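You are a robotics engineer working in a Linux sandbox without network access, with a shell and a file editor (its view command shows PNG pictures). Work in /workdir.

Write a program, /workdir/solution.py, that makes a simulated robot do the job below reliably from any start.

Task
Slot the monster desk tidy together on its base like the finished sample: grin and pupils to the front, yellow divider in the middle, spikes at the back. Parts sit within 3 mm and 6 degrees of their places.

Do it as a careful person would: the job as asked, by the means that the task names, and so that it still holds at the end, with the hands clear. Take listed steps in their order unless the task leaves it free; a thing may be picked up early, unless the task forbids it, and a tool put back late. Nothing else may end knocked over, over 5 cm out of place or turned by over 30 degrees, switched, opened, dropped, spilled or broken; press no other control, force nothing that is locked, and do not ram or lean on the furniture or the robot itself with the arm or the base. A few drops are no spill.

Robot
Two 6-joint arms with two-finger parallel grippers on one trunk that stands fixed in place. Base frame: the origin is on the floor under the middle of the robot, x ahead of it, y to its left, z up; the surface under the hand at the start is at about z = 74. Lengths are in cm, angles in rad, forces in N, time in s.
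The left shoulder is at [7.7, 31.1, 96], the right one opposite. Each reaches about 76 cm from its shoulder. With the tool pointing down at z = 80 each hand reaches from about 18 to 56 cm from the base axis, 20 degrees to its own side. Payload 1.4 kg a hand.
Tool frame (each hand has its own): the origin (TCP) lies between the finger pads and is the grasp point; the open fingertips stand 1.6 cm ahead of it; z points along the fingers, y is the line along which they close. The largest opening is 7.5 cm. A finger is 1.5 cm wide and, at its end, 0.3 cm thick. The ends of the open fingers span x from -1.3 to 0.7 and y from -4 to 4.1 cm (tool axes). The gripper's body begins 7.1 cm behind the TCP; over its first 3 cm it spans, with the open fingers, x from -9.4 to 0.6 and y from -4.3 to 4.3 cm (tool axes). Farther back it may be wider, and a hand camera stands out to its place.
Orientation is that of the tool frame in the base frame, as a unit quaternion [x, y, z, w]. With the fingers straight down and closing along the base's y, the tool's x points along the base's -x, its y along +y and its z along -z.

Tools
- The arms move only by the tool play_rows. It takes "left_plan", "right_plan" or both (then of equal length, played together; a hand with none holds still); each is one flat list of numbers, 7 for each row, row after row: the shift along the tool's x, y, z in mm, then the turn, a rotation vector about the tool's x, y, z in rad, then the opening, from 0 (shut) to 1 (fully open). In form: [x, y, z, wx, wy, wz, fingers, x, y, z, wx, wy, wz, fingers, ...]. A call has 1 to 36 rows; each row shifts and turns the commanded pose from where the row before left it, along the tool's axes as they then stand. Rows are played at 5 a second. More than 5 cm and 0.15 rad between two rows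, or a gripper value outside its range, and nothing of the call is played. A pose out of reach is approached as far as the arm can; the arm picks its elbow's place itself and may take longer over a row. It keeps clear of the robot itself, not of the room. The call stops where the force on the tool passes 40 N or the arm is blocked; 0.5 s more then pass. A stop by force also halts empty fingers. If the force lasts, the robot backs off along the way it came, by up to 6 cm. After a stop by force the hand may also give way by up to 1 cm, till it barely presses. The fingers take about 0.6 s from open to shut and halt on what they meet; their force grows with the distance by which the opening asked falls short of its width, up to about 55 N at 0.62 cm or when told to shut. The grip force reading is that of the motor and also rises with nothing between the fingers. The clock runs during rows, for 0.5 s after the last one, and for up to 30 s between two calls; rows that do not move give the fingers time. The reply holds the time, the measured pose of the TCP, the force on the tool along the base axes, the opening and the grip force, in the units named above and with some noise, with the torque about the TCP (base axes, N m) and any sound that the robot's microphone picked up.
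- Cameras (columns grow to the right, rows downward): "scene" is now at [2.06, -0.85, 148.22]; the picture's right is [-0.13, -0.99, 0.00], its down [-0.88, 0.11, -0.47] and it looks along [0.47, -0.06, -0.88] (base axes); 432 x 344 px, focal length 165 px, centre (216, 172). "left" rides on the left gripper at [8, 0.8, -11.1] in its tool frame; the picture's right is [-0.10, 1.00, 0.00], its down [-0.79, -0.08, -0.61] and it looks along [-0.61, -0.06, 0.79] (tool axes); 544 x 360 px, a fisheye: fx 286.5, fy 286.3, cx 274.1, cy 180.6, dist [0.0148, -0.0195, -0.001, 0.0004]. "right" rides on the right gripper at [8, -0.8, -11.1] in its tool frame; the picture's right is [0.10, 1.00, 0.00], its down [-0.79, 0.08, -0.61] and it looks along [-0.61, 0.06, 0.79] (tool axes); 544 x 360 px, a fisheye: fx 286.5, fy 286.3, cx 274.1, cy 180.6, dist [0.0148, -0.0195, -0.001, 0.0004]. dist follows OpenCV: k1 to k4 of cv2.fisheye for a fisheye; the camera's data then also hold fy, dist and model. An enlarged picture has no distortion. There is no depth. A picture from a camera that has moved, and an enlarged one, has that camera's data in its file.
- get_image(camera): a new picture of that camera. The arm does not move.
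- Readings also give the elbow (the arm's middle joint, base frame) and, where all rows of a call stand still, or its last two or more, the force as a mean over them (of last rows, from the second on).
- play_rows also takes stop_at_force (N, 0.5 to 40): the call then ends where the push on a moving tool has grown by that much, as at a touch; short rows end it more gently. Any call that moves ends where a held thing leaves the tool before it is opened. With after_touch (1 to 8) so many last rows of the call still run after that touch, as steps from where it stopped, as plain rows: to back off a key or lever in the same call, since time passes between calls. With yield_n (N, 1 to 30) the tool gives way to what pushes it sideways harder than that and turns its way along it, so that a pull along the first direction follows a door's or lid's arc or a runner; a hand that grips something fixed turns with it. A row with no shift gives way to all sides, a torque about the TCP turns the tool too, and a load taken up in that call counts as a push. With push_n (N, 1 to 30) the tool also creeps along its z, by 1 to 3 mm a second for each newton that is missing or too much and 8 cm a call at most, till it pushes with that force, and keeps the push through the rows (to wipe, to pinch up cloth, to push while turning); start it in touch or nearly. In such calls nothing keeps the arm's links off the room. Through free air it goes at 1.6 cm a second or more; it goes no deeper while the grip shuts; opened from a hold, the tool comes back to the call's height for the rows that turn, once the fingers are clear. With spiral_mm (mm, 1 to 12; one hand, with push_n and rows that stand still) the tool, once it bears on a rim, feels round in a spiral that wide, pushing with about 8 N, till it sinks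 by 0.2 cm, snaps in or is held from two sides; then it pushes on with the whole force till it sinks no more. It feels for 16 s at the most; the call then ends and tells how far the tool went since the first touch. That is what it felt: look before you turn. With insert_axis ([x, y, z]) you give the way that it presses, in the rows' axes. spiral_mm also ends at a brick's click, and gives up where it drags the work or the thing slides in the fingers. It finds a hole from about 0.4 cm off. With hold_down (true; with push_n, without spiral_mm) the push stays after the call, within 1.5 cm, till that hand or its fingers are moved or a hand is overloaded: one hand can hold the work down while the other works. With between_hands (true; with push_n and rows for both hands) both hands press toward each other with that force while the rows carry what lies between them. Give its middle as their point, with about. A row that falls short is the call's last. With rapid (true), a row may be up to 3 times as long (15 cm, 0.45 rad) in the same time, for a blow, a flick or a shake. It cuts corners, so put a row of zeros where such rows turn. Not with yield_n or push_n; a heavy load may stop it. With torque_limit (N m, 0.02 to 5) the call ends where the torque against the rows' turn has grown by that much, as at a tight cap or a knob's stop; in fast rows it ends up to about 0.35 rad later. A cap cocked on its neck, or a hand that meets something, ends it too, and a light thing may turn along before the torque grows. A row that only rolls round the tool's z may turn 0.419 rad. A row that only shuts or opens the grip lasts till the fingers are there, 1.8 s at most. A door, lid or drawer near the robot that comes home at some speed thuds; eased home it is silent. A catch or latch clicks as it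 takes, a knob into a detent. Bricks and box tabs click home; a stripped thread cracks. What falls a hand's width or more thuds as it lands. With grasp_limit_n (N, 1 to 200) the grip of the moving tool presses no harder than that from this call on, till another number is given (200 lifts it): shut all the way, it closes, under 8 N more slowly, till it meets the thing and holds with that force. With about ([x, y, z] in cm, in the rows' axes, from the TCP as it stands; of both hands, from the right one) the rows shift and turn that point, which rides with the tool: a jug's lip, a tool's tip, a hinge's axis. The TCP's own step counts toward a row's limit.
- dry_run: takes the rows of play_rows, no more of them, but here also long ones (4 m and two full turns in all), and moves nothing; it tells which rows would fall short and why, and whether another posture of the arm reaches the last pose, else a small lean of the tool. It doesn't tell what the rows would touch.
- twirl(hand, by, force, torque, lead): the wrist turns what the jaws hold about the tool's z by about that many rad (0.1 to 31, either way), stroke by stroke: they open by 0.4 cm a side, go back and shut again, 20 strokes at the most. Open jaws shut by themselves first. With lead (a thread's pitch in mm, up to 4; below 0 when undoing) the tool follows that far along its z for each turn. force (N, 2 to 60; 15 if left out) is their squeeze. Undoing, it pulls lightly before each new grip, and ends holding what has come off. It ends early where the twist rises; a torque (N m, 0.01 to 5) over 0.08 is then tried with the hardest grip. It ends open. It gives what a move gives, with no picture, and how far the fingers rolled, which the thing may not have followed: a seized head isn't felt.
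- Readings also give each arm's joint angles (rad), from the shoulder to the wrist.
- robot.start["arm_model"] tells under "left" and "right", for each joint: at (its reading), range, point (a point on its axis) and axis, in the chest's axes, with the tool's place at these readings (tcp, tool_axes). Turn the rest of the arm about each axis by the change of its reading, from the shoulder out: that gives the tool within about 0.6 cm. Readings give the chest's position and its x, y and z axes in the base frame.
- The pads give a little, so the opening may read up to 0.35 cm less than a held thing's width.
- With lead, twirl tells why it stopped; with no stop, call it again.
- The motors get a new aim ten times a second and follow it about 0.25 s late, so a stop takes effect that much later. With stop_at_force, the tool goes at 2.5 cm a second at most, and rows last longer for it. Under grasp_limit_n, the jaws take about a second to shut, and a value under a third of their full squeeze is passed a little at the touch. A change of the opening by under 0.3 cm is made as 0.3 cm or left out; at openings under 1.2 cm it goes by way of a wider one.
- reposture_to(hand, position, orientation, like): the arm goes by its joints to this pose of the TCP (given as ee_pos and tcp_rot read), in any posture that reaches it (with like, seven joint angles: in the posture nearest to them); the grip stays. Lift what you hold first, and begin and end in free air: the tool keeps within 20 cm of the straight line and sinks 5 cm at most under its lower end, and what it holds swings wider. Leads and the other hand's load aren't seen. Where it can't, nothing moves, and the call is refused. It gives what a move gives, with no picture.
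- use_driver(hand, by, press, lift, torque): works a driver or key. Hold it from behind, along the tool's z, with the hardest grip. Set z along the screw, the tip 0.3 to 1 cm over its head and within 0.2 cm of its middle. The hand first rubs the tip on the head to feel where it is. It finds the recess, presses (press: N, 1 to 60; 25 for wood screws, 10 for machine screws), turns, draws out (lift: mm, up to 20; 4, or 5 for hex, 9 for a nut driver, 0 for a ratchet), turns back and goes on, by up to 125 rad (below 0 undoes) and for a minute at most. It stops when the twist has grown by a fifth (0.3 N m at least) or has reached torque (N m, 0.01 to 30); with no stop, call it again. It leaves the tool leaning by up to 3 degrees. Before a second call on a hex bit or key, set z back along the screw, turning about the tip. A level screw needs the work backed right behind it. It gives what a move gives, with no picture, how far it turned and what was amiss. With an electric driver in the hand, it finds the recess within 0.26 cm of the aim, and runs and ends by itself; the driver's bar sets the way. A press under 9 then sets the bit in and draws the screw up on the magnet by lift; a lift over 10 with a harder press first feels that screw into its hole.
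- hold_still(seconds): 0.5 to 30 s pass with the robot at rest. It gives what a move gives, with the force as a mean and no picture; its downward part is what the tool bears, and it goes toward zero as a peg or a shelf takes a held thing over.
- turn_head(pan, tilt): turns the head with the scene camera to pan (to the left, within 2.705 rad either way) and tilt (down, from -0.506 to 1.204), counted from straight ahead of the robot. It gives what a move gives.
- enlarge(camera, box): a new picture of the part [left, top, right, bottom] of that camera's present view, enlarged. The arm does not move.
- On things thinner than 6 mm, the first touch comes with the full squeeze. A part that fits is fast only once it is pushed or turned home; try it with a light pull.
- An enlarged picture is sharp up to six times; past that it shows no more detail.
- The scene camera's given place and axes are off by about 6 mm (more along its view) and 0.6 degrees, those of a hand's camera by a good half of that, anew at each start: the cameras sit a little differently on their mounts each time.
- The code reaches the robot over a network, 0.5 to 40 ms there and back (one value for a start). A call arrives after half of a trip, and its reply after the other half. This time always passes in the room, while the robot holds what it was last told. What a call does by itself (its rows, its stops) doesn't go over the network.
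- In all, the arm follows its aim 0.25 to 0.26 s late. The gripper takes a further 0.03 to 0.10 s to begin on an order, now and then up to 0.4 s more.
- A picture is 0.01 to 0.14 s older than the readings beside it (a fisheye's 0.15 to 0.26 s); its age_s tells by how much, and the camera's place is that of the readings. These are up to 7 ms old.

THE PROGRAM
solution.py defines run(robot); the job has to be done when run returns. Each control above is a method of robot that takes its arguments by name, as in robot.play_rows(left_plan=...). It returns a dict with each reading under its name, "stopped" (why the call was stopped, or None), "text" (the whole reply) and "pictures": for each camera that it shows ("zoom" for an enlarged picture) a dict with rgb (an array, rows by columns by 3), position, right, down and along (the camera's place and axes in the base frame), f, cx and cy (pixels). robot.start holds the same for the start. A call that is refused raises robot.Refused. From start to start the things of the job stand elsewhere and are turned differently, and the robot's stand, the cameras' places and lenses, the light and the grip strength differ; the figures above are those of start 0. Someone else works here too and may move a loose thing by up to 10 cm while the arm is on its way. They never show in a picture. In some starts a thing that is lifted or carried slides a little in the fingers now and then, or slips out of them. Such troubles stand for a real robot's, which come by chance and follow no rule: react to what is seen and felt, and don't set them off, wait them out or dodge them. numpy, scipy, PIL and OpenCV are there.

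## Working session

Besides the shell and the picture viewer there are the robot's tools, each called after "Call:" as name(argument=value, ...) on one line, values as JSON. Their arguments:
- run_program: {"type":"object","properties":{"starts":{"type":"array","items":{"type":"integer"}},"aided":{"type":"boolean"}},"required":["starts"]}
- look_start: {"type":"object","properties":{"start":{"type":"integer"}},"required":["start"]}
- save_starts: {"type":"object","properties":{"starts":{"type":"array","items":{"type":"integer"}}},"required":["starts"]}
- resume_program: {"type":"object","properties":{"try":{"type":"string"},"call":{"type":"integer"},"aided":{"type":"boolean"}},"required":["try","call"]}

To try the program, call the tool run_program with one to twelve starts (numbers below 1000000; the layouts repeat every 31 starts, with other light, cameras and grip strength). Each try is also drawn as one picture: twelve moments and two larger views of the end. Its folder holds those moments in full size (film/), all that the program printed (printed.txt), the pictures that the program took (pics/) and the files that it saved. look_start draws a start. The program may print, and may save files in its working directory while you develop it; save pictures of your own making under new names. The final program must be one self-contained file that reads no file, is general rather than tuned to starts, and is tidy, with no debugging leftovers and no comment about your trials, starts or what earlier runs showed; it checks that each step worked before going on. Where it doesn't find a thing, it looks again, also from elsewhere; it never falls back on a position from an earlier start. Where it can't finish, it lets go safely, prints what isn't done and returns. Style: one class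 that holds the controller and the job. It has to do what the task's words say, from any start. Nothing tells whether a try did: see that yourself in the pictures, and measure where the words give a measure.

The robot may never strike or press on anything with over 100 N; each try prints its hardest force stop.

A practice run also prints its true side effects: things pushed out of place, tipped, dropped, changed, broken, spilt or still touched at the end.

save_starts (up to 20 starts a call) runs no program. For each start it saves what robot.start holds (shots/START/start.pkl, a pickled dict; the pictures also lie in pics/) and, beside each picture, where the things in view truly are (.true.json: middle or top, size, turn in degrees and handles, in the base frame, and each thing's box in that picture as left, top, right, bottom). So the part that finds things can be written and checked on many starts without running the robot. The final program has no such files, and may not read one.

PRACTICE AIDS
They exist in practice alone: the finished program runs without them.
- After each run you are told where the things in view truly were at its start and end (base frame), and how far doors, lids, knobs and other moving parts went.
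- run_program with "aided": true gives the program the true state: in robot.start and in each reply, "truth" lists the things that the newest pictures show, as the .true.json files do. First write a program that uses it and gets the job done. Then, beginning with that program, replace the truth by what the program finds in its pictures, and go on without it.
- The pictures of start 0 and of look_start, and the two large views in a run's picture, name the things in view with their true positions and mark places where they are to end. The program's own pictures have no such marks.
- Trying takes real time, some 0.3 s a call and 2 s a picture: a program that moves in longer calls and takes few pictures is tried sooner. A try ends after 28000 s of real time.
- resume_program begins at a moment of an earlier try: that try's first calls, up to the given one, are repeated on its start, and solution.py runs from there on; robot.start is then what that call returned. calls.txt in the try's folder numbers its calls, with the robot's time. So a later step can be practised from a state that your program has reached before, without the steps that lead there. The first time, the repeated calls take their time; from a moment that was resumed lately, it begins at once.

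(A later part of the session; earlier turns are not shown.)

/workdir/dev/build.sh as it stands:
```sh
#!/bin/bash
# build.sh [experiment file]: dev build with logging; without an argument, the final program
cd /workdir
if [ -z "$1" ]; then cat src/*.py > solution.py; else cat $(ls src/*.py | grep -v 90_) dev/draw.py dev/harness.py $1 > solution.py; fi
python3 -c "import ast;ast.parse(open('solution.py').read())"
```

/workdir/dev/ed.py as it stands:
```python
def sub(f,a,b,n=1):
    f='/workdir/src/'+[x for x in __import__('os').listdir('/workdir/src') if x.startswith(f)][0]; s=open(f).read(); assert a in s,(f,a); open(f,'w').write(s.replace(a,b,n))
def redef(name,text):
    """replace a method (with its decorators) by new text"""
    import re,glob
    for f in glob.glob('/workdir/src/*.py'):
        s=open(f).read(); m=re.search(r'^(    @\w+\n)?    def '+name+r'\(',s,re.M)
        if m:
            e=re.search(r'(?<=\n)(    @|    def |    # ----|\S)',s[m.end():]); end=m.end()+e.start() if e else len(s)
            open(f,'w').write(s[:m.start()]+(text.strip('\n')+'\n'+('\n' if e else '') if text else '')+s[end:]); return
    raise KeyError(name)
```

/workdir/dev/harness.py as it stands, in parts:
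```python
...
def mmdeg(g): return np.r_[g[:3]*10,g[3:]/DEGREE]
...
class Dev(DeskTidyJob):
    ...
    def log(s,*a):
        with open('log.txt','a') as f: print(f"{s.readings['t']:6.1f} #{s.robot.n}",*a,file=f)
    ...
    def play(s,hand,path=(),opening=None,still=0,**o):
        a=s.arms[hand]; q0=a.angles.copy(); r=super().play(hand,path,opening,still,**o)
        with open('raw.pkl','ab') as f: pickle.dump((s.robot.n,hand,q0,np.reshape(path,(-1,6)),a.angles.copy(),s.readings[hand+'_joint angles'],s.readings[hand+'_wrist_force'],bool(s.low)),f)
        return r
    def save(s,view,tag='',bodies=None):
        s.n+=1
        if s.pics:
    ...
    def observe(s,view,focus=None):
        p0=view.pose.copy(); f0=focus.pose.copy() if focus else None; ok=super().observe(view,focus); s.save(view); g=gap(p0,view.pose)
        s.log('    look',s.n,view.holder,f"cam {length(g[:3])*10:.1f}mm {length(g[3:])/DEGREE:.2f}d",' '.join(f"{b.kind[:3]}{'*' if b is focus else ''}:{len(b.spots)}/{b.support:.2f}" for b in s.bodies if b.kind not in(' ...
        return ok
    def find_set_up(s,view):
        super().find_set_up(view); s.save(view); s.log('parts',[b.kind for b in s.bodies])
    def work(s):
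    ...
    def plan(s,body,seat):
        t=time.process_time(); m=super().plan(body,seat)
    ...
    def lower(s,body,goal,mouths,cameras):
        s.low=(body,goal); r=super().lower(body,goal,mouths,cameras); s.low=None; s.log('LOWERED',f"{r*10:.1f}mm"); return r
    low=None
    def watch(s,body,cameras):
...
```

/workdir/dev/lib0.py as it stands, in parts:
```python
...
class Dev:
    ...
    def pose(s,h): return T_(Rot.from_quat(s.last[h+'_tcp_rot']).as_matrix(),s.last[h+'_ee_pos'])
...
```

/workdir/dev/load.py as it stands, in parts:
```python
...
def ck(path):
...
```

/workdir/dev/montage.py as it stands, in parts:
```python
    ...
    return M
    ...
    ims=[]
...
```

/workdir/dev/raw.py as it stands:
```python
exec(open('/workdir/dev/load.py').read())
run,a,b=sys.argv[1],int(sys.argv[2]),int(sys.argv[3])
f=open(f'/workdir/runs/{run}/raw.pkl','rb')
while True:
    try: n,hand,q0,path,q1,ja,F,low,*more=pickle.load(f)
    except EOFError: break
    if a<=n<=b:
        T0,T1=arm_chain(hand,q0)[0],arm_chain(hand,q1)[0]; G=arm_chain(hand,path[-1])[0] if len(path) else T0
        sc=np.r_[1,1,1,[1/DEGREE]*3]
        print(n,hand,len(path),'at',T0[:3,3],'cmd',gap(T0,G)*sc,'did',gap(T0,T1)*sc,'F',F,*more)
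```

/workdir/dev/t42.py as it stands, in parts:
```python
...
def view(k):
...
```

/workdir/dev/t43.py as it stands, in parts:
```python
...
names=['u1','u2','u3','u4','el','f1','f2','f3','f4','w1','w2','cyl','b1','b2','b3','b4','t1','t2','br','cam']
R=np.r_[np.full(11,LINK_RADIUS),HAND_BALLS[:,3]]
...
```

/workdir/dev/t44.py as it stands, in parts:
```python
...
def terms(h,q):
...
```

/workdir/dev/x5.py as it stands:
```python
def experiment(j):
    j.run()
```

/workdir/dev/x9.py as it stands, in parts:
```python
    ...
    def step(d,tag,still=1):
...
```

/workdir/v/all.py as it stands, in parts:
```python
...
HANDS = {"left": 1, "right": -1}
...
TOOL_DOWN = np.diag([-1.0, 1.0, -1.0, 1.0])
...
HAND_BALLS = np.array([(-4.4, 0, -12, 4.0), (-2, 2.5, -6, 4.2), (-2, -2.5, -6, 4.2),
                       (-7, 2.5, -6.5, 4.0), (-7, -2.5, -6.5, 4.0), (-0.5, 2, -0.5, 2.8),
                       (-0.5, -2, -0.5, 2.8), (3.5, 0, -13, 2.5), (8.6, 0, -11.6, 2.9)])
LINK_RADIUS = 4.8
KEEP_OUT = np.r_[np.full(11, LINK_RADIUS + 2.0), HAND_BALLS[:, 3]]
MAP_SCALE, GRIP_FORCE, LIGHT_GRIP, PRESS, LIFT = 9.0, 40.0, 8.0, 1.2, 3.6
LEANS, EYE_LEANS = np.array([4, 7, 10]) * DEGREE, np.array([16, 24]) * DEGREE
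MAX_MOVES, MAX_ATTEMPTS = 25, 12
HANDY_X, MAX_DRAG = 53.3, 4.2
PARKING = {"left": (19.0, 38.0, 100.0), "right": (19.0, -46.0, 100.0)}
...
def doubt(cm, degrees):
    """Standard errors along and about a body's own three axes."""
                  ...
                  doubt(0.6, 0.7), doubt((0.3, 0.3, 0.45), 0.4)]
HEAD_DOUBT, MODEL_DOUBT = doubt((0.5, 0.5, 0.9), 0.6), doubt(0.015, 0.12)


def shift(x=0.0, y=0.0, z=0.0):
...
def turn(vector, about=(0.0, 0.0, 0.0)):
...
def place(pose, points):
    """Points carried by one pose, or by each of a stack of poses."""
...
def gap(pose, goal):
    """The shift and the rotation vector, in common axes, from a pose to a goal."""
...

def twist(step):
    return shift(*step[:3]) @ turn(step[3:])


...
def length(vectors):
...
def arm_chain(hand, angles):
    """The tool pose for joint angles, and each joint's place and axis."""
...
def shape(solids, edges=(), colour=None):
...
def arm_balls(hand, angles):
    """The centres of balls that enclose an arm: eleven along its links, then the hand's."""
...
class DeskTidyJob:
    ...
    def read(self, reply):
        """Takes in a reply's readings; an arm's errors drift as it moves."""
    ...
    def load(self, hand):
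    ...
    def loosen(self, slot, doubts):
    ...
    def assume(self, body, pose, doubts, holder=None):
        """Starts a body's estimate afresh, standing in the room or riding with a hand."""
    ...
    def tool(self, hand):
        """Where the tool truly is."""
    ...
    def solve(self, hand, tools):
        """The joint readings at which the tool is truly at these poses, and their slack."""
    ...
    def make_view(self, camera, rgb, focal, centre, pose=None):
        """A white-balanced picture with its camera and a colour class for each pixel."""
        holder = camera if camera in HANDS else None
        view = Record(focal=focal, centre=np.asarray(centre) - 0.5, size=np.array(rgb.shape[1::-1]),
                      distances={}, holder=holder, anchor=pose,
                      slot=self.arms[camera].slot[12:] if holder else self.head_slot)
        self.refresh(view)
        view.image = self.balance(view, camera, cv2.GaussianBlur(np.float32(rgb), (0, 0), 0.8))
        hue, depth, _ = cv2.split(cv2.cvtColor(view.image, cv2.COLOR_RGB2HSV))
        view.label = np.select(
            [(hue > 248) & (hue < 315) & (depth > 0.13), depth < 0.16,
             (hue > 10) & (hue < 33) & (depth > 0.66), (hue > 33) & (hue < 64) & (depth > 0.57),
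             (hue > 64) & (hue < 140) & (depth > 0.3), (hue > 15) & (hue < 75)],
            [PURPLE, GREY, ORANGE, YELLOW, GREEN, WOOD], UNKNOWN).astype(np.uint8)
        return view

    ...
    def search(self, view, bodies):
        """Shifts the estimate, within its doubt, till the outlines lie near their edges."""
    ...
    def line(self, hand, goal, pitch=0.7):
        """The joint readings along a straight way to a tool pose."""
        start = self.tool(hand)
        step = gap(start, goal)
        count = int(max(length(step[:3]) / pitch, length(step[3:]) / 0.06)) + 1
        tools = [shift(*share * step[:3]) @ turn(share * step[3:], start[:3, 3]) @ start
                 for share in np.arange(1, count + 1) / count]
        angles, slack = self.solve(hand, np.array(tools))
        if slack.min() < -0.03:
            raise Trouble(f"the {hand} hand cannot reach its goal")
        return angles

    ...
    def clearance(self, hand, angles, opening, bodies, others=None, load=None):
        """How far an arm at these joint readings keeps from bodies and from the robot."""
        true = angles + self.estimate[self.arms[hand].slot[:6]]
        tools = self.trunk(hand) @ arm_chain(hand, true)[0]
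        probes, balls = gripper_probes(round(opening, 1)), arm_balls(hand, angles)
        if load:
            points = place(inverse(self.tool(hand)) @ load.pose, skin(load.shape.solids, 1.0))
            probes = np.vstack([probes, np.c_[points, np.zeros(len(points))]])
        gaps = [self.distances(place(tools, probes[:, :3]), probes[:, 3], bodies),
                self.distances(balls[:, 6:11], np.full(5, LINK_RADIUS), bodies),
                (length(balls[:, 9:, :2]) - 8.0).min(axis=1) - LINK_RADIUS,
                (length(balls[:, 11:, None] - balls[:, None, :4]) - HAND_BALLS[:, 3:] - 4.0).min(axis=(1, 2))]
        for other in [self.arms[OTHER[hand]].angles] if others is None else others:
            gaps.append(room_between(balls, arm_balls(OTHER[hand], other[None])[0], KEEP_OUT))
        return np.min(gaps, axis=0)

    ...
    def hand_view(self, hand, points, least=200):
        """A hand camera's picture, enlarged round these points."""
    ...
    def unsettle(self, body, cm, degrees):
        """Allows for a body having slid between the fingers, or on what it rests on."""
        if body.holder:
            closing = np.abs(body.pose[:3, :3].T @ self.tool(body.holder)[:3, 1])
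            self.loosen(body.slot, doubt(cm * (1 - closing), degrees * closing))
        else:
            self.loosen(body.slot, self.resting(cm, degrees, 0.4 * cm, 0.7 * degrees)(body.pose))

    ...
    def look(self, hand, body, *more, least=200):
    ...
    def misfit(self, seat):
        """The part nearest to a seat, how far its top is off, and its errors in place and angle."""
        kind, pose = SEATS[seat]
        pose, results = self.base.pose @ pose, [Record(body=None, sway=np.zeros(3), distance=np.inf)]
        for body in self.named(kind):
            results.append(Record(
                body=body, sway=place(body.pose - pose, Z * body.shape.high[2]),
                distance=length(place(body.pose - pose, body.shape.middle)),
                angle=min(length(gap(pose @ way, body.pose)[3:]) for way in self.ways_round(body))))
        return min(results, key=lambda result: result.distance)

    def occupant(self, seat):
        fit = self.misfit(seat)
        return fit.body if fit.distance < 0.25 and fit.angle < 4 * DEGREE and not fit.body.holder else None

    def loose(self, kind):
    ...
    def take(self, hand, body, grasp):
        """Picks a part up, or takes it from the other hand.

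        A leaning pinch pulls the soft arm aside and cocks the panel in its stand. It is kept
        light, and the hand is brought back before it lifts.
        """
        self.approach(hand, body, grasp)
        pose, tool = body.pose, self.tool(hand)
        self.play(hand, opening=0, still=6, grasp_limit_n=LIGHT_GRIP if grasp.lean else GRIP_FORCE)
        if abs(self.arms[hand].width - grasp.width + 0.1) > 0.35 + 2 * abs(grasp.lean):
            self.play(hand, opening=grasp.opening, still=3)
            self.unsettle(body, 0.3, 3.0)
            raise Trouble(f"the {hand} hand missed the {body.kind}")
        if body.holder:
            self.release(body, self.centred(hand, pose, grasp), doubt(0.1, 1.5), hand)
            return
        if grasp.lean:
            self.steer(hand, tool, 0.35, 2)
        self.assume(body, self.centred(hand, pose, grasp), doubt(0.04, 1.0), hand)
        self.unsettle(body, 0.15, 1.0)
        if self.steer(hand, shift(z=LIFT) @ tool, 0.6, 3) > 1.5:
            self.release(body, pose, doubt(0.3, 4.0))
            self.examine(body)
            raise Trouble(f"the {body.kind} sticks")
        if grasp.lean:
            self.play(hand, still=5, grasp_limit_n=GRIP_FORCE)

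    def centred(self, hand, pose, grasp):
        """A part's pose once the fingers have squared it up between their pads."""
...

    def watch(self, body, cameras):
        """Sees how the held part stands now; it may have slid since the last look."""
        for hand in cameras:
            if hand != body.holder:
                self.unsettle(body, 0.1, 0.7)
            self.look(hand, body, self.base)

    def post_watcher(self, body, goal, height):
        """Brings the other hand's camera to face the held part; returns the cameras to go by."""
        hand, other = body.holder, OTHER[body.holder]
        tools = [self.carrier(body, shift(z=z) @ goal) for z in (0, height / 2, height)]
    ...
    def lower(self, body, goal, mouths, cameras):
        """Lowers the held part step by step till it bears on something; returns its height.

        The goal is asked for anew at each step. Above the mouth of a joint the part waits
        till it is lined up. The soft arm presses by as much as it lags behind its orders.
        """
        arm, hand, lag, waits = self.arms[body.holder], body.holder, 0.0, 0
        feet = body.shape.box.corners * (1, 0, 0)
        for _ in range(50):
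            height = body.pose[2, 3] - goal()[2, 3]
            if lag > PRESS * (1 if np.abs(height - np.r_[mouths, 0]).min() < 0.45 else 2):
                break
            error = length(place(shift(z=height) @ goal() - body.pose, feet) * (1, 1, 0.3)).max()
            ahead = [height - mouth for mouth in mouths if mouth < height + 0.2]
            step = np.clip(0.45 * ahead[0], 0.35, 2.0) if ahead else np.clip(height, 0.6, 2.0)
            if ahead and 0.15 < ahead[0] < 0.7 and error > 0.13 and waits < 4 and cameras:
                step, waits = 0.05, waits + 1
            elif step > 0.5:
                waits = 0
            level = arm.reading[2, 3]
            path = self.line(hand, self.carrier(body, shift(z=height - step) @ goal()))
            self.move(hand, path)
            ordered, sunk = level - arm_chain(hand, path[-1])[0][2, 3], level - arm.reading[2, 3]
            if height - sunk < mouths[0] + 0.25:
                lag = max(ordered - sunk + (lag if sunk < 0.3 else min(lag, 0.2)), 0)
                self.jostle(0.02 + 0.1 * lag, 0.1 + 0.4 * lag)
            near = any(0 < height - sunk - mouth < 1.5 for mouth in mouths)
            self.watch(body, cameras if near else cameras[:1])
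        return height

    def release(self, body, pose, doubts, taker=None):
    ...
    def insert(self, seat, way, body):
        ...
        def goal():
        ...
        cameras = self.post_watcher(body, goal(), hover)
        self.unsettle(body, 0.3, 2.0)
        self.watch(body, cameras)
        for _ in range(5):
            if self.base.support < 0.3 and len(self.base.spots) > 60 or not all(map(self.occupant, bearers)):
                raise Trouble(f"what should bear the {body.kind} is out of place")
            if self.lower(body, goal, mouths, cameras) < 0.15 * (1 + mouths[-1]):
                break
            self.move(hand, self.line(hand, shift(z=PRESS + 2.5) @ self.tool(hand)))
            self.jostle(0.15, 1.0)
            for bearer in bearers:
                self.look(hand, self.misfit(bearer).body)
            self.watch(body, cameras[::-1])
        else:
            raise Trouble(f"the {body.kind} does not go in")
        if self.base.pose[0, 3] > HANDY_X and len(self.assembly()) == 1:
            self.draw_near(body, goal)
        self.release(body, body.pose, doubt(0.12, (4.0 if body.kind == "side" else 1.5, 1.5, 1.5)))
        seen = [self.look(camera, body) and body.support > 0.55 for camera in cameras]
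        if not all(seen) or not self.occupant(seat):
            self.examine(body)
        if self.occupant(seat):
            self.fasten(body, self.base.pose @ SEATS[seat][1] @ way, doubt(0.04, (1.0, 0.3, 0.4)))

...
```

```bash
cd /workdir; cat > dev/t45.py <<'E'
exec(open('/workdir/dev/t44.py').read().split("TB=")[0])
n=0
for h,path,text,oq in D:
    T=np.array([terms(h,q)[:4] for q in path]); m=re.search(r'\(row (\d+)',text)
    if m and 'body' in text:
        k=int(m.group(1))-1
        if T[k,0]>14 and T[k,1]>12: print(h,text[20:230]); print('   post',T[max(0,k-4):k+5,0].round(0),'own',T[max(0,k-4):k+5,1].round(0),'q',path[k])
    elif not m and (T[:,0].min()<6 or T[:,1].min()<4): k=T[:,0].argmin(); print('FREE',h,T.min(0),terms(h,path[k])[4:],k)
E
python3 dev/t45.py | cut -c1-250
```

```text
Counter({'every row is in reach': 167, "the arm would meet the robot's body": 143, 'the arm would meet the other arm': 10})
left  short: row 28, 29, 30, 31, 32, 33, 34, 35, 36 (row 28: the arm would meet the robot's body; short by 1.1 cm and 0.035 rad; no clear posture reaches the last pose from here)
   post [17. 17. 17. 16. 15. 15. 14. 13. 12.] own [21. 21. 21. 21. 21. 21. 21. 21. 21.] q [0.8  0.6  1.88 0.79 0.79 1.16]
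FREE left [ 2.98 10.56 12.95  9.97] ('b4', 'w1-u2', 'cam', 't2', array([  6.34,   2.92, 109.56])) 35
FREE left [-2.36  9.77 16.35 -1.49] ('w2', 'cam-u3', 't2', 'b4', array([  2.41,   0.42, 105.1 ])) 35
left  short: row 30, 31, 32, 33, 34, 35, 36 (row 30: the arm would meet the robot's body; short by 0.5 cm and 0.035 rad; no clear posture reaches the last pose from here)
   post [18. 17. 17. 16. 15. 14. 13. 12. 12.] own [22. 22. 22. 22. 22. 22. 22. 22. 22.] q [ 1.04  0.61  1.6   1.05  1.05 -1.17]
FREE left [ 0.89 10.89 16.99  3.09] ('cam', 'w1-u4', 'cam', 'cam', array([ 3.78, -0.28, 97.64])) 35
FREE left [25.81  1.4   4.05 10.33] ('el', 'cam-u1', 'cam', 'cam', array([  6.02,  30.01, 122.33])) 35
left  short: row 27, 28, 29, 30, 31, 32, 33, 34, 35, 36 (row 27: the arm would meet the robot's body; short by 0.9 cm and 0.035 rad; no clear posture reaches the last pose from here)
   post [21. 20. 20. 19. 18. 18. 17. 16. 15.] own [16. 16. 17. 17. 17. 17. 18. 18. 18.] q [0.57 0.69 1.93 1.13 1.01 0.84]
FREE left [ 2.29 10.84 16.86 13.52] ('cam', 'w1-u3', 'w2', 'cam', array([  5.01,  -1.35, 110.1 ])) 35
left  short: row 22, 23, 24, 25, 26, 27, 28, 29, 30, 31, 32, 33, 34 (row 22: the arm would meet the robot's body; short by 0.4 cm and 0.017 rad; no clear posture reaches the last pose from here; it does with the too
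   post [20. 19. 18. 17. 17. 16. 15. 14. 14.] own [17. 16. 16. 15. 15. 14. 14. 13. 13.] q [ 0.89  0.08  2.5  -0.16  1.98  0.57]
left  short: row 26, 27, 28, 29, 30, 31, 32, 33, 34, 35, 36 (row 26: the arm would meet the robot's body; short by 1.2 cm and 0.07 rad; no clear posture reaches the last pose from here)
   post [19. 18. 17. 16. 15. 13. 12. 11.  9.] own [14. 14. 13. 13. 12. 12. 11. 10. 10.] q [ 1.02  0.38  2.64 -0.64  1.36 -0.41]
FREE left [ 5.82 10.16 14.16  8.41] ('b4', 'cam-u1', 'cam', 't2', array([  9.7 ,   1.54, 107.26])) 35
FREE left [ 5.89 11.03 17.24 15.91] ('f2', 'w1-u4', 'cam', 'cam', array([ 10.3 ,   2.87, 116.23])) 35
left  short: row 28, 29, 30, 31, 32, 33, 34, 35, 36 (row 28: the arm would meet the robot's body; short by 0.3 cm and 0.07 rad; no clear posture reaches the last pose from here)
   post [23. 22. 22. 22. 22. 21. 21. 21. 20.] own [15. 15. 14. 14. 13. 13. 12. 12. 11.] q [ 0.73  0.25  2.59  0.51  2.09 -1.3 ]
FREE left [ 2.76 11.03 17.06  5.16] ('f4', 'w1-u4', 'w1', 'cam', array([  7.56,  -0.08, 113.39])) 35
FREE left [ 3.46 10.69 17.16  7.85] ('f3', 'cam-u4', 'cam', 'b4', array([  8.25,  -0.28, 118.77])) 35
FREE right [ 0.99 10.58 16.82  8.57] ('b3', 'w1-u4', 'b1', 't1', array([  3.18,   3.84, 106.83])) 35
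FREE right [ 4.02 11.11 17.06  6.74] ('w1', 'w1-u4', 'w1', 'b2', array([  8.79,  -0.79, 110.55])) 35
right l short: row 22, 23, 24, 25, 26, 27, 28, 29, 30, 31, 32, 33, 34, 35, 36 (row 22: the arm would meet the robot's body; short by 0.7 cm and 0.07 rad; no clear posture reaches the last pose from here)
   post [19. 18. 17. 16. 15. 14. 13. 12. 11.] own [13. 13. 14. 14. 15. 15. 15. 16. 16.] q [ 1.06  0.37  2.11  0.95  1.89 -0.66]
FREE right [ 3.14 10.89 17.21 -0.62] ('f3', 'w2-u4', 'b2', 'cam', array([  7.89,   0.95, 113.61])) 35
FREE right [ 5.75 10.71 16.98  7.6 ] ('f4', 'cam-u2', 'cam', 'cam', array([ 10.54,  -0.4 , 115.32])) 35
FREE right [ 4.36 10.93 17.39 11.47] ('f2', 'cam-u4', 'cam', 'cam', array([  9.14,  -0.6 , 117.18])) 35
right l short: row 18, 19, 20, 21, 22, 23, 24, 25, 26, 27, 28, 29, 30, 31, 32, 33, 34, 35, 36 (row 18: the arm would meet the robot's body; short by 0.4 cm and 0.105 rad; no clear posture reaches the last pose from h
   post [29. 30. 30. 30. 30. 31. 31. 31. 31.] own [12. 13. 13. 13. 13. 14. 14. 13. 13.] q [-0.79  0.71  2.16  1.15  1.15  0.74]
right l short: row 33, 34, 35, 36 (row 33: the arm would meet the robot's body; short by 1.4 cm and 0.035 rad; no clear posture reaches the last pose from here)
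   post [18. 18. 17. 17. 16. 15. 15. 14.] own [21. 22. 22. 22. 22. 22. 22. 22.] q [1.02 1.05 1.28 0.62 0.62 0.58]
FREE right [ 4.44 10.45 14.9   7.37] ('w2', 'w1-u2', 'cam', 'b3', array([  6.07,  -6.96, 105.25])) 35
FREE right [ 4.53 10.87 16.42  7.24] ('w2', 'w1-u2', 'w1', 'w1', array([  9.31,  -0.6 , 101.39])) 35
FREE right [21.58  3.28  7.07 13.24] ('f3', 'cam-u1', 'cam', 'cam', array([ 16.27, -20.76, 115.52])) 35
right l short: row 25, 26, 27, 28, 29, 30, 31, 32, 33, 34, 35, 36 (row 25: the arm would meet the robot's body; short by 0.5 cm and 0.017 rad; no clear posture reaches the last pose from here)
   post [18. 18. 17. 17. 16. 16. 15. 15. 14.] own [15. 15. 15. 15. 16. 16. 16. 16. 16.] q [0.64 0.48 2.   1.19 1.31 0.81]
FREE right [ 2.53 10.95 16.83  8.02] ('w1', 'w1-u4', 'w1', 'w2', array([  7.12,   1.73, 105.55])) 35
right l short: row 17, 18, 19, 20, 21, 22, 23, 24, 25, 26, 27, 28, 29, 30, 31, 32, 33, 34, 35, 36 (row 17: the arm would meet the robot's body; short by 0.3 cm and 0.07 rad; no clear posture reaches the last pose fro
   post [20. 19. 18. 17. 16. 15. 13. 12. 11.] own [11. 11. 11. 12. 12. 13. 13. 14. 14.] q [ 1.03  0.51  2.13  1.14  2.16 -0.6 ]
right l short: row 34, 35, 36 (row 34: the arm would meet the robot's body; short by 1.6 cm and 0.052 rad; no clear posture reaches the last pose from here; it does with the tool turned by [-0.244, 0.052, -0.087] rad
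   post [18. 18. 17. 17. 16. 15. 15.] own [19. 19. 19. 19. 19. 19. 19.] q [ 1.02  0.75  2.16 -1.3   1.31  1.17]
right l short: row 19, 20, 21, 22, 23, 24, 25, 26, 27, 28, 29, 30, 31, 32, 33, 34, 35, 36 (row 19: the arm would meet the robot's body; short by 0.6 cm and 0.087 rad; no clear posture reaches the last pose from here)
   post [18. 17. 16. 15. 14. 13. 12. 10.  9.] own [12. 12. 12. 13. 13. 14. 14. 14. 15.] q [ 1.11  0.34  2.13  1.    1.94 -0.61]
FREE right [ 5.31 10.8  16.95  9.15] ('cam', 'w1-u4', 'cam', 'cam', array([  7.18,  -3.97, 102.67])) 35
FREE right [-2.66 10.8  16.99  4.67] ('cam', 'w1-u4', 'cam', 'cam', array([  0.09,  -0.23, 100.57])) 35
FREE right [ 1.86 10.99 17.31 13.72] ('w1', 'w1-u4', 'b2', 'cam', array([  6.24,   2.32, 128.35])) 35
FREE right [ 4.95 10.11 16.76  6.27] ('b4', 'b3-u2', 'b1', 'b4', array([ 8.83,  1.43, 98.24])) 35
```

```bash
cd /workdir; ls runs/034_start12/film; python3 montage.py v/m.png 2 1.0 runs/034_start12/film/11_587s.png $(ls runs/034_start12/pics/*scene.png | tail -1)
```

```text
00_0s.png
01_34s.png
02_62s.png
03_90s.png
04_115s.png
05_154s.png
06_207s.png
07_261s.png
08_330s.png
09_415s.png
10_514s.png
11_587s.png
```

View /workdir/v/m.png

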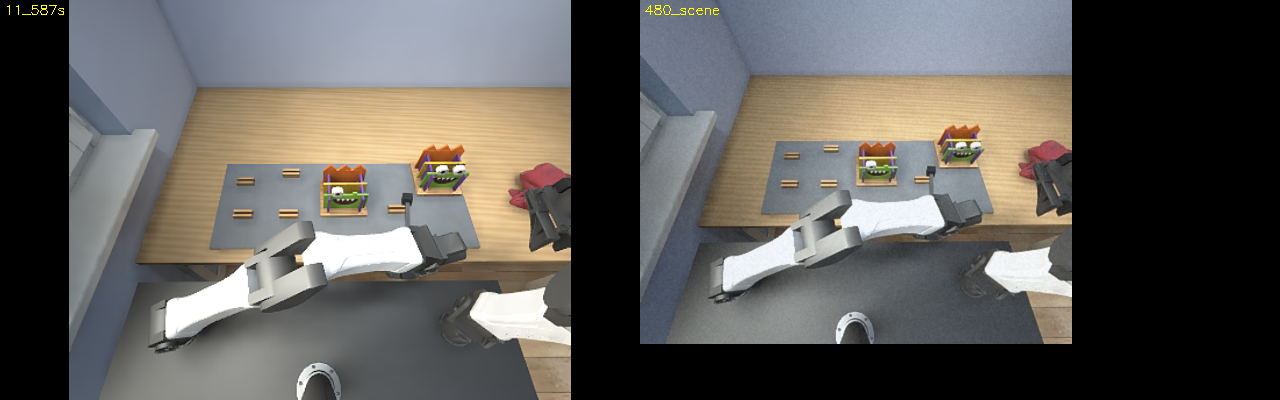

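```bash
cd /workdir; cat > dev/t45.py <<'E'
exec(open('/workdir/dev/t44.py').read().split("TB=")[0])
BB=np.array([arm_balls(h,q[None])[0] for h,q,_,_ in B]); FB=np.array([arm_balls(h,q[None])[0] for h,q in F])
def box(b,x0,y0,z0):
    d=np.maximum(np.stack([b[...,0]-x0,np.abs(b[...,1])-y0,b[...,2]-z0],-1),0); return (length(d)-R)[:,4:]
own=lambda b:(length(b[:,9:,None]-b[:,None,:4])-R[9:,None]).min(axis=(1,2))
ob,of=own(BB),own(FB); res=[]
for x0 in np.arange(8,20,.5):
  for z0 in np.arange(84,94,.5):
    db,df=box(BB,x0,45,z0).min(1),box(FB,x0,45,z0).min(1); m=np.percentile(db[ob>7],95); res.append(((df<m).sum(),x0,z0,m))
for r in sorted(res)[:8]: print(np.array(r))
_,x0,z0,m=sorted(res)[0]; db=box(BB,x0,45,z0); df=box(FB,x0,45,z0)
for i in np.argsort(-db.min(1))[:22]: k=db[i].argmin()+4; print(f'{db[i].min():.1f} own {ob[i]:.1f}',names[k],BB[i,k].round(0),end=' | ')
print(); 
for k in range(4,20): s=(db.argmin(1)+4==k)&(ob>6); t=df.argmin(1)+4==k; print(names[k],np.sort(db.min(1)[s]).round(1)[-8:],'free min',df.min(1)[t].min().round(1) if t.any() else '')
E
python3 dev/t45.py | cut -c1-1250
```

```text
Counter({'every row is in reach': 167, "the arm would meet the robot's body": 143, 'the arm would meet the other arm': 10})
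[165.   19.   89.   -2.8]
[166.    15.    85.     1.21]
[172.    15.5   85.5    0.65]
[175.    15.5   86.     0.32]
[176.    15.    85.5    0.92]
[182.   14.5  84.5   1.9]
[184.    15.    84.5    1.67]
[187.    14.5   85.     1.58]
11.8 own 19.6 cam [ -2.   2. 104.] | 6.2 own 2.6 t1 [19. 24. 98.] | 5.5 own 1.8 b2 [ 17. -38.  99.] | 4.3 own 2.8 t2 [18. 37. 96.] | 4.0 own 4.2 t1 [25. 34. 93.] | 3.8 own 4.2 t1 [ 16. -15.  96.] | 3.3 own 14.5 t1 [12. -5. 95.] | 2.6 own 5.4 t2 [19. 33. 94.] | 2.1 own 7.8 b4 [21. 31. 95.] | 1.7 own 3.5 t2 [13. 25. 94.] | 0.6 own 5.2 b4 [ 18. -34.  94.] | -0.0 own 2.7 t2 [ 16. -21.  92.] | -0.2 own 10.2 b3 [ 8. -2. 93.] | -0.6 own 5.8 b4 [15. 44. 92.] | -0.9 own 6.2 t1 [15. 10. 91.] | -1.1 own 3.9 t1 [ 19. -28.  91.] | -1.6 own 5.3 b4 [ 17. -19.  91.] | -2.0 own 8.7 cam [  9. -36.  90.] | -2.4 own 5.7 t1 [ 16. -27.  89.] | -2.4 own 3.4 t1 [ 10. -19.  89.] | -2.6 own 6.0 t1 [  9. -19.  89.] | -2.8 own 1.5 b3 [20. 35. 89.] | 
el [] free min 
f1 [] free min 8.4
f2 [] free min 
f3 [] free min 
f4 [] free min 
w1 [-4.6 -4.1] free min -3.3
w2 [-4.8 -4.8 -4. ] free min -4.8
cyl [-4.] free min -3.6
b1 [-3.8 -3.7 -3.6 -3.6 -3.5 -3.3 -3.3 -3. ] free min -4.2
b2 [-4.2 -4.2 -4.2 -4.1 -4.1 -3.9 -3.3 -3.2] free min -4.2
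b3 [-4.  -4.  -4.  -4.  -3.7 -3.7 -3.6 -0.2] free min -4.0
b4 [-3.9 -3.9 -3.9 -3.8 -3.7 -3.3 -3.2  2.1] free min -4.0
t1 [-2.8 -2.8 -2.8 -2.8 -2.8 -2.8 -0.9  3.3] free min -2.8
t2 [-2.8 -2.8 -2.8 -2.8 -2.8 -2.8 -2.8 -2.8] free min -2.8
br [] free min -1.8
cam [-2.9 -2.9 -2.9 -2.9 -2.9 -2.8 -2.  11.8] free min -2.9
```

```bash
cd /workdir; cat > dev/t45.py <<'E'
exec(open('/workdir/dev/t44.py').read().split("TB=")[0])
BB=np.array([arm_balls(h,q[None])[0] for h,q,_,_ in B]); FB=np.array([arm_balls(h,q[None])[0] for h,q in F])
def box(b,x0,y0,z0):
    d=np.maximum(np.stack([b[...,0]-x0,np.abs(b[...,1])-y0,b[...,2]-z0],-1),0); return (length(d)-R)[:,4:]
own=lambda b:(length(b[:,9:,None]-b[:,None,:4])-R[9:,None]).min(axis=(1,2))
ob,of=own(BB),own(FB)
db=box(BB,15,45,86); df=box(FB,15,45,86); m=db.min(1)
print(np.sort(m[ob>7]).round(1)); print('own',np.sort(ob[m>1.5]).round(1))
for i in np.argsort(-m)[:25]:
    if ob[i]>5: k=db[i].argmin()+4; print(f'{m[i]:.1f} own {ob[i]:.1f}',names[k],BB[i,k].round(0),BB[i,19].round(0),end=' | ')
print(); print('free',np.percentile(df.min(1),[0,.1,.5,1,2,3]),np.percentile(of,[0,.1,.5,1,2]))
i=df.min(1).argsort()[:60:4]
for a in i: k=df[a].argmin()+4; print(names[k],FB[a,k].round(0),end=' ')
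E
python3 dev/t45.py | cut -c1-1250
```

```text
Counter({'every row is in reach': 167, "the arm would meet the robot's body": 143, 'the arm would meet the other arm': 10})
[-2.9 -2.9 -2.8 -2.8 -2.7 -2.2 -2.1 -2.  -2.  -2.  -1.9 -1.8 -1.5 -1.5 -1.5 -1.5 -1.5 -1.5 -1.4 -1.3 -1.3 -1.1 -1.1 -1.1 -1.1 -1.1 -1.  -1.  -1.  -0.9 -0.9 -0.9 -0.9 -0.8 -0.7 -0.7 -0.7 -0.7 -0.7
 -0.6 -0.6 -0.6 -0.6 -0.5 -0.5 -0.5 -0.5 -0.4 -0.4 -0.3 -0.3 -0.3 -0.3 -0.3 -0.3 -0.2 -0.2 -0.2 -0.2 -0.1 -0.1 -0.1 -0.1 -0.1 -0.1 -0.   0.   0.   0.   0.1  0.1  0.1  0.2  0.2  0.2  0.2  0.2  0.2
  0.2  0.2  0.2  0.3  0.3  0.3  0.3  0.3  0.4  0.4  0.4  0.4  0.5  0.5  0.6  0.6  0.6  0.6  0.7  0.7  0.8  0.8  1.   2.8  5.8  6.3 14.8]
own [ 1.8  2.6  2.7  2.8  3.5  3.9  4.2  4.2  5.2  5.3  5.4  5.8  6.2  7.8 10.2 14.5 19.6]
14.8 own 19.6 cam [ -2.   2. 104.] [ -2.   2. 104.] | 6.3 own 14.5 t1 [12. -5. 95.] [ -0. -12.  97.] | 5.9 own 5.4 t1 [16. 31. 95.] [ 21.  26. 107.] | 5.8 own 7.8 b3 [16. 30. 96.] [ 24.  22. 108.] | 4.3 own 5.2 b4 [ 18. -34.  94.] [ 16. -25. 108.] | 2.8 own 10.2 b3 [ 8. -2. 93.] [  9. -13. 106.] | 2.4 own 5.8 b4 [15. 44. 92.] [ 17.  36. 107.] | 2.1 own 6.2 t1 [15. 10. 91.] [ 7. 23. 92.] | 1.7 own 5.3 t2 [ 14. -27.  91.] [ 16. -28. 105.] | 1.2 own 6.7 b1 [20. 30. 88.] [ 9. 34. 91.] | 1.0 own 8.7 cam [  9. -36.  90.] [  9. -36.  90.] | 0.8 own 8.1 b2 [ 20. -37.  81.] [ 15. -32.  91.] | 0.8 own 8.9 t2 [19. 14. 87.] [ 18.  19. 100.] | 0.7 own 5.7 t1 [ 16. -27.  89.] [  7. -22. 100.] | 0.7 own 13.3 b4 [20. 21. 83.] [28. 28. 95.] | 0.7 own 17.2 t1 [18. 10. 84.] [21.  7. 98.] | 
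free [-2.52 -1.25 -0.46  0.05  0.73  1.09] [1.4  2.31 3.54 4.25 5.38]
t2 [ 15. -10.  86.] cam [15. -3. 87.] cam [ 9.  5. 87.] b4 [11. 47. 88.] b3 [ 16. -19.  89.] t1 [14. 38. 88.] cam [  9. -41.  88.] cam [ 11. -25.  88.] t1 [15. 38. 88.] b4 [13. 47. 88.] b3 [ 17. -19.  89.] b3 [17. 19. 89.] t2 [15. 22. 88.] cam [17. 24. 87.] t1 [16. 14. 88.] 
```

```bash
cd /workdir; python3 - <<'E'
exec(open('dev/ed.py').read())
sub('10','''LINK_RADIUS = 4.8
''','''LINK_RADIUS = 4.8
BALL_RADII = np.r_[np.full(11, LINK_RADIUS), HAND_BALLS[:, 3]]
''')
sub('10','''KEEP_OUT = np.r_[np.full(11, LINK_RADIUS + 2.0), HAND_BALLS[:, 3]]
''','''KEEP_OUT = np.r_[np.full(11, LINK_RADIUS + 2.0), HAND_BALLS[:, 3]]
# The trunk, with a margin: x and z of its platform's front edge, and x and radius of the neck.
PLATFORM_EDGE, NECK_X, NECK_RADIUS = (16.0, 87.0), -8.0, 12.0
''')
sub('50','''                (length(balls[:, 9:, :2]) - 8.0).min(axis=1) - LINK_RADIUS,
                (length(balls[:, 11:, None] - balls[:, None, :4]) - HAND_BALLS[:, 3:] - 4.0).min(axis=(1, 2))]
''','''                (length(np.maximum(balls[..., ::2] - PLATFORM_EDGE, 0)) - BALL_RADII).min(axis=1),
                (length(balls[..., :2] - (NECK_X, 0)) - BALL_RADII).min(axis=1) - NECK_RADIUS,
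                (length(balls[:, 11:, None] - balls[:, None, :4]) - HAND_BALLS[:, 3:] - 6.0).min(axis=(1, 2))]
''')
sub('30','''(hue > 10) & (hue < 33) & (depth > 0.66),''','''(hue > 10) & (hue < 33) & (depth > np.where(hue < 23, 0.53, 0.66)),
            ''')
E
awk '$1>312 && $1<341' runs/033_start3/log.txt | cut -c1-150; python3 dev/tr.py 033_start3 305 345 "side" | cut -c1-200; python3 dev/raw.py 033_start3 126 140; grep -h "EXAMINED side" runs/03[0-3]*/log.txt | wc -l
```

```text
 313.1 #127     look 67 right cam 0.1mm 0.02d sid*:229/0.94 sid:51/0.98 div:49/0.94 fac:142/0.70 bas:256/0.80 d[ 0.8  0.4 -0.1  0.  -0.   0.1] 
 313.1 #127   off [ 1.  -0.5  4.2  0.  -0.2 -0.3] F [0.3, -1.8, 2.9] w 0.49
 314.2 #129     look 68 right cam 0.2mm 0.05d sid*:225/0.96 sid:52/0.87 div:48/0.96 fac:143/0.66 bas:272/0.78 d[-0.6 -0.2  0.1 -0.  -0.1 -0. ] 
 314.2 #129   off [ 0.2  0.6 -0.1 -0.2 -0.2 -0. ] F [0.9, -0.5, 5.4] w 0.49
 315.5 #131     look 69 right cam 0.1mm 0.05d sid*:225/0.94 sid:53/0.89 div:47/0.94 fac:143/0.68 bas:274/0.79 d[ 0.1  0.2  0.4  0.  -0.   0. ] 
 315.5 #131   off [ 0.2  0.1  0.1 -0.2 -0.2 -0.1] F [0.4, -0.1, 5.1] w 0.49
 316.7 #133     look 70 right cam 0.0mm 0.02d sid*:225/0.95 sid:56/0.86 div:46/0.93 fac:143/0.66 bas:274/0.78 d[-0.   0.1  0.3  0.   0.   0. ] 
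 316.7 #133   off [ 0.3 -0.   0.  -0.2 -0.1 -0.1] F [-1.2, 0.7, 7.4] w 0.49
 316.7 #133 LOWERED 0.0mm
 321.3 #137     look 71 right cam 0.1mm 0.01d sid*:214/0.94 sid:23/1.00 div:95/0.81 fac:135/0.78 bas:272/0.78 d[ 0.  -0.1  0.4 -8.7  0.  -0.1] 
 321.3 #138     look 72 left cam 0.9mm 0.27d sid*:152/0.86 fac:37/0.92 bas:291/0.78 d[-0.  -0.  -0.1 -0.1  0.1 -0. ] 
 332.3 #142     look 73 right cam 1.8mm 0.47d sid*:245/0.89 sid:75/0.76 div:129/0.95 fac:22/0.77 bas:202/0.57 d[-0.5  0.  -2.  -0.2  0.3  0. ] 
 340.3 #144     look 74 right cam 1.5mm 0.22d sid*:124/0.94 bas:201/0.78 d[ 0.  -0.2  0.1 -0.4  0.  -0.2] 
 340.3 #144 EXAMINED side [51.  -0.8 79.7] z [0.   0.17 0.99] y [-0.01  0.99 -0.17] 
 340.3 #144 SEATS right side:7.0mm/9.7d
 340.3 #144 ADVANCE right side
306.3 side (50.5, -2.9, 81.4) y0.0 t1 | side (44.5, 34.0, 79.2) y-90.0 t0
307.7 side (50.6, -3.0, 81.2) y0.0 t1
309.1 side (50.5, -2.9, 80.8) y0.0 t1 | side (44.5, 34.0, 79.2) y-90.0 t0
310.5 side (50.5, -2.9, 80.7) y0.0 t0
311.9 side (50.5, -2.9, 80.4) y0.0 t1 | side (44.5, 34.0, 79.2) y-90.0 t0
313.1 side (50.6, -3.0, 80.3) y0.0 t1
314.2 side (50.5, -3.0, 79.9) y0.0 t1 | side (44.5, 34.0, 79.2) y-90.0 t0
318.1 side (50.5, -2.7, 79.9) y0.0 t5
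319.2 side (50.5, -2.3, 79.9) y0.0 t10 | side (44.5, 34.0, 79.2) y-90.0 t0
321.3 side (50.5, -2.3, 79.9) y0.0 t9
126 left 1 at [48.7  -2.81 83.58] cmd [-0.07 -0.01 -0.6  -0.1   0.04  0.18] did [-0.04 -0.09 -0.08 -0.11 -0.14 -0.03] F [0.3, -1.8, 2.9]
128 left 1 at [48.66 -2.9  83.5 ] cmd [-0.07  0.03 -0.59  0.    0.21  0.29] did [ 0.    0.12 -0.43 -0.19  0.14  0.31] F [0.9, -0.5, 5.4]
130 left 1 at [48.66 -2.78 83.07] cmd [ 0.   -0.09 -0.59  0.21  0.16  0.02] did [-0.01 -0.05 -0.02  0.03  0.   -0.11] F [0.4, -0.1, 5.1]
132 left 1 at [48.65 -2.83 83.05] cmd [ 0.01 -0.04 -0.59  0.17  0.18  0.14] did [ 0.01 -0.02 -0.04 -0.   -0.    0.  ] F [-1.2, 0.7, 7.4]
134 left 0 at [48.66 -2.85 83.01] cmd [0. 0. 0. 0. 0. 0.] did [-0.4   0.32 -2.28  1.51  1.71  0.27] F [1.3, -0.2, 0.3]
135 left 0 at [48.26 -2.53 80.73] cmd [0. 0. 0. 0. 0. 0.] did [ 0.29 -0.3   0.05 -0.88 -0.68  0.13] F [1.0, -0.4, 0.4]
136 left 7 at [48.55 -2.83 80.78] cmd [-1.61  0.03  4.17  0.01  0.01  0.  ] did [-1.64  0.05  3.58  0.06  0.36 -0.22] F [-0.2, 0.4, 0.0]
139 left 4 at [46.91 -2.78 84.36] cmd [-1.16  0.02  2.53  0.01  0.    0.  ] did [-1.08  0.04  2.66 -0.14 -0.11  0.08] F [0.3, 0.8, -1.6]
140 left 22 at [45.83 -2.74 87.02] cmd [-26.47  39.47  12.66  -0.36  28.32  -1.59] did [-26.66  39.35  12.76  -0.12  27.43  -1.52] F [-0.5, -0.5, -0.6]
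29
```

```bash
cd /workdir; python3 - <<'E'
exec(open('dev/ed.py').read())
sub('70','''        till it is lined up. The soft arm presses by as much as it lags behind its orders.
        """
        arm, hand, lag, waits = self.arms[body.holder], body.holder, 0.0, 0
        feet = body.shape.box.corners * (1, 0, 0)
''','''        till it is lined up. The soft arm presses by as much as it lags behind its orders;
        that strain is taken out at the end, or the hand would spring as it lets go.
        """
        arm, hand, lag, waits = self.arms[body.holder], body.holder, 0.0, 0
        feet, strain = body.shape.box.corners * (1, 0, 0), np.zeros(6)
''')
sub('70','''            ordered, sunk = level - arm_chain(hand, path[-1])[0][2, 3], level - arm.reading[2, 3]
            if height - sunk < mouths[0] + 0.25:
                lag = max(ordered - sunk + (lag if sunk < 0.3 else min(lag, 0.2)), 0)
''','''            short, sunk = gap(arm_chain(hand, path[-1])[0], arm.reading), level - arm.reading[2, 3]
            if height - sunk < mouths[0] + 0.25:
                lag, strain = max(short[2] + (lag if sunk < 0.3 else min(lag, 0.2)), 0), strain + short
''')
sub('70','''            self.watch(body, cameras if near else cameras[:1])
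        return height''','''            self.watch(body, cameras if near else cameras[:1])
        self.play(hand, self.line(hand, stepped(self.tool(hand), EASING * strain)), still=1)
        return height''')
sub('70','shift(z=PRESS + 2.5) @ self.tool(hand)','shift(z=2.5) @ self.tool(hand)')
sub('10','''def twist(step):''','''def stepped(pose, step):
    """The pose at the far end of a gap."""
    return shift(*step[:3]) @ turn(step[3:], pose[:3, 3]) @ pose


def twist(step):''')
sub('10','''MAP_SCALE, GRIP_FORCE, LIGHT_GRIP, PRESS, LIFT = 9.0, 40.0, 8.0, 1.2, 3.6''','''MAP_SCALE, GRIP_FORCE, LIGHT_GRIP, PRESS, EASING, LIFT = 9.0, 40.0, 8.0, 1.2, 0.9, 3.6''')
sub('50','''        tools = [shift(*share * step[:3]) @ turn(share * step[3:], start[:3, 3]) @ start
                 for share in np.arange(1, count + 1) / count]
''','''        tools = [stepped(start, share * step) for share in np.arange(1, count + 1) / count]
''')
# in-hand doubts
sub('70','''self.assume(body, self.centred(hand, pose, grasp), doubt(0.04, 1.0), hand)
        self.unsettle(body, 0.15, 1.0)''','''self.assume(body, self.centred(hand, pose, grasp), doubt(0.04, 0.4 if grasp.firm else 1.5), hand)
        self.unsettle(body, 0.15, 1.4)''')
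sub('70','''            self.release(body, self.centred(hand, pose, grasp), doubt(0.1, 1.5), hand)
            return''','''            self.release(body, self.centred(hand, pose, grasp), doubt(0.05, 0.5), hand)
            self.unsettle(body, 0.15, 1.5)
            return''')
sub('50','''self.loosen(body.slot, doubt(cm * (1 - closing), degrees * closing))''','''self.loosen(body.slot, doubt(cm * (1.05 - closing), degrees * (0.1 + closing)))''')
redef('watch','''    def watch(self, body, cameras):
        """Sees how the held part stands now; it may have slid since the last look.

        The holding hand sees it edge on, so a watching hand has the say on where it has slid to.
        """
        for hand in cameras:
            if hand != body.holder:
                self.unsettle(body, 0.1, 0.7)
            self.look(hand, body, self.base, seeking=hand != body.holder or len(cameras) == 1)
''')
redef('look','''    def look(self, hand, body, *more, seeking=True):
        corners = np.vstack([place(part.pose, part.shape.box.corners) for part in (body, *more)])
        return self.observe(self.hand_view(hand, corners), body if seeking else None)
''')
sub('70','doubt(0.04, (1.0, 0.3, 0.4)))','SEATED_DOUBT)')
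sub('10','''HEAD_DOUBT, MODEL_DOUBT = doubt((0.5, 0.5, 0.9), 0.6), doubt(0.015, 0.12)
''','''HEAD_DOUBT, MODEL_DOUBT = doubt((0.5, 0.5, 0.9), 0.6), doubt(0.015, 0.12)
SEATED_DOUBT = doubt((0.02, 0.02, 0.002), (0.7, 0.03, 0.2))
''')
sub('60','''        """The part nearest to a seat, how far its top is off, and its errors in place and angle."""''','''        """The part nearest to a seat, how far its top is off, and its errors in place and angle.

        A part cannot sink through its seat, so half a centimetre of that is put down to the eye.
        """''')
sub('60','''            results.append(Record(
                body=body, sway=place(body.pose - pose, Z * body.shape.high[2]),
                distance=length(place(body.pose - pose, body.shape.middle)),
''','''            error = place(body.pose - pose, body.shape.middle)
            results.append(Record(
                body=body, sway=place(body.pose - pose, Z * body.shape.high[2]),
                distance=length(error - Z * np.clip(error[2], -0.5, 0)),
''')
sub('60','is put down to the eye.','counts as an error of sight.')
sub('60','fit.distance < 0.25','fit.distance < 0.28')
E
sed -n '/def make_view/,/return view/p' src/30_vision.py | tail -9
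python3 - <<'E'
s=open('/workdir/dev/harness.py').read()
s=s.replace('''        p0=view.pose.copy(); f0=focus.pose.copy() if focus else None; ok=super().observe(view,focus); s.save(view); g=gap(p0,view.pose)
''','''        p0=view.pose.copy(); f0=focus.pose.copy() if focus else None
        pre=pickle.dumps(({k:v for k,v in s.__dict__.items() if k not in('robot','low')},view,focus)) if focus else None
        ok=super().observe(view,focus); s.save(view); g=gap(p0,view.pose)
        if focus and (focus.support<0.55 or length(gap(f0,focus.pose)*np.r_[1,1,1,5,5,5])>0.8): open(f'ob{s.n}.pkl','wb').write(pre)
''')
s=s.replace('''s.low=None; s.log('LOWERED',f"{r*10:.1f}mm"); return r''','''s.low=None; s.log('LOWERED',f"{r*10:.1f}mm",'F',s.readings[body.holder+'_wrist_force'],'now',mmdeg(gap(np.eye(4),inverse(goal())@body.pose)).round(1)); return r
    def release(s,body,pose,doubts,taker=None):
        s.rel=s.arms[body.holder].reading.copy(); super().release(body,pose,doubts,taker)''')
s=s.replace('''        with open('raw.pkl','ab')''','''        if s.rel is not None and not len(path): s.log('SPRING',mmdeg(gap(s.rel,a.reading)).round(1)); s.rel=None
        with open('raw.pkl','ab')''').replace("    low=None\n","    low=None; rel=None\n")
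open('/workdir/dev/harness.py','w').write(s)
E
cat > dev/t46.py <<'E'
exec(open('/workdir/dev/load.py').read())
j=ck('033_start12/ck412'); e=j.loose('eye')[0]; m=j.plan(e,'right eye'); print(m.cost,m.hand,m.grasp.pose[:3,2:].T,m.action.func.__name__)
for h in HANDS: print(j.clearance(h,j.solve(h,shift(*PARKING[h])@TOOL_DOWN)[0][None],7.5,[],[]))
E
python3 dev/t46.py; rm -rf runs/00* runs/01* runs/02[0-2]*; du -sh runs; dev/build.sh dev/x5.py
```

```text
        view.image = self.balance(view, camera, cv2.GaussianBlur(np.float32(rgb), (0, 0), 0.8))
        hue, depth, _ = cv2.split(cv2.cvtColor(view.image, cv2.COLOR_RGB2HSV))
        view.label = np.select(
            [(hue > 248) & (hue < 315) & (depth > 0.13), depth < 0.16,
             (hue > 10) & (hue < 33) & (depth > np.where(hue < 23, 0.53, 0.66)),
             (hue > 33) & (hue < 64) & (depth > 0.57),
             (hue > 64) & (hue < 140) & (depth > 0.3), (hue > 15) & (hue < 75)],
            [PURPLE, GREY, ORANGE, YELLOW, GREEN, WOOD], UNKNOWN).astype(np.uint8)
        return view
6.5042230533089915 right [[ 0.    0.97  0.26]
 [ 0.   -1.3   0.95]] set_down
[2.71]
[4.]
8.8G	runs
```

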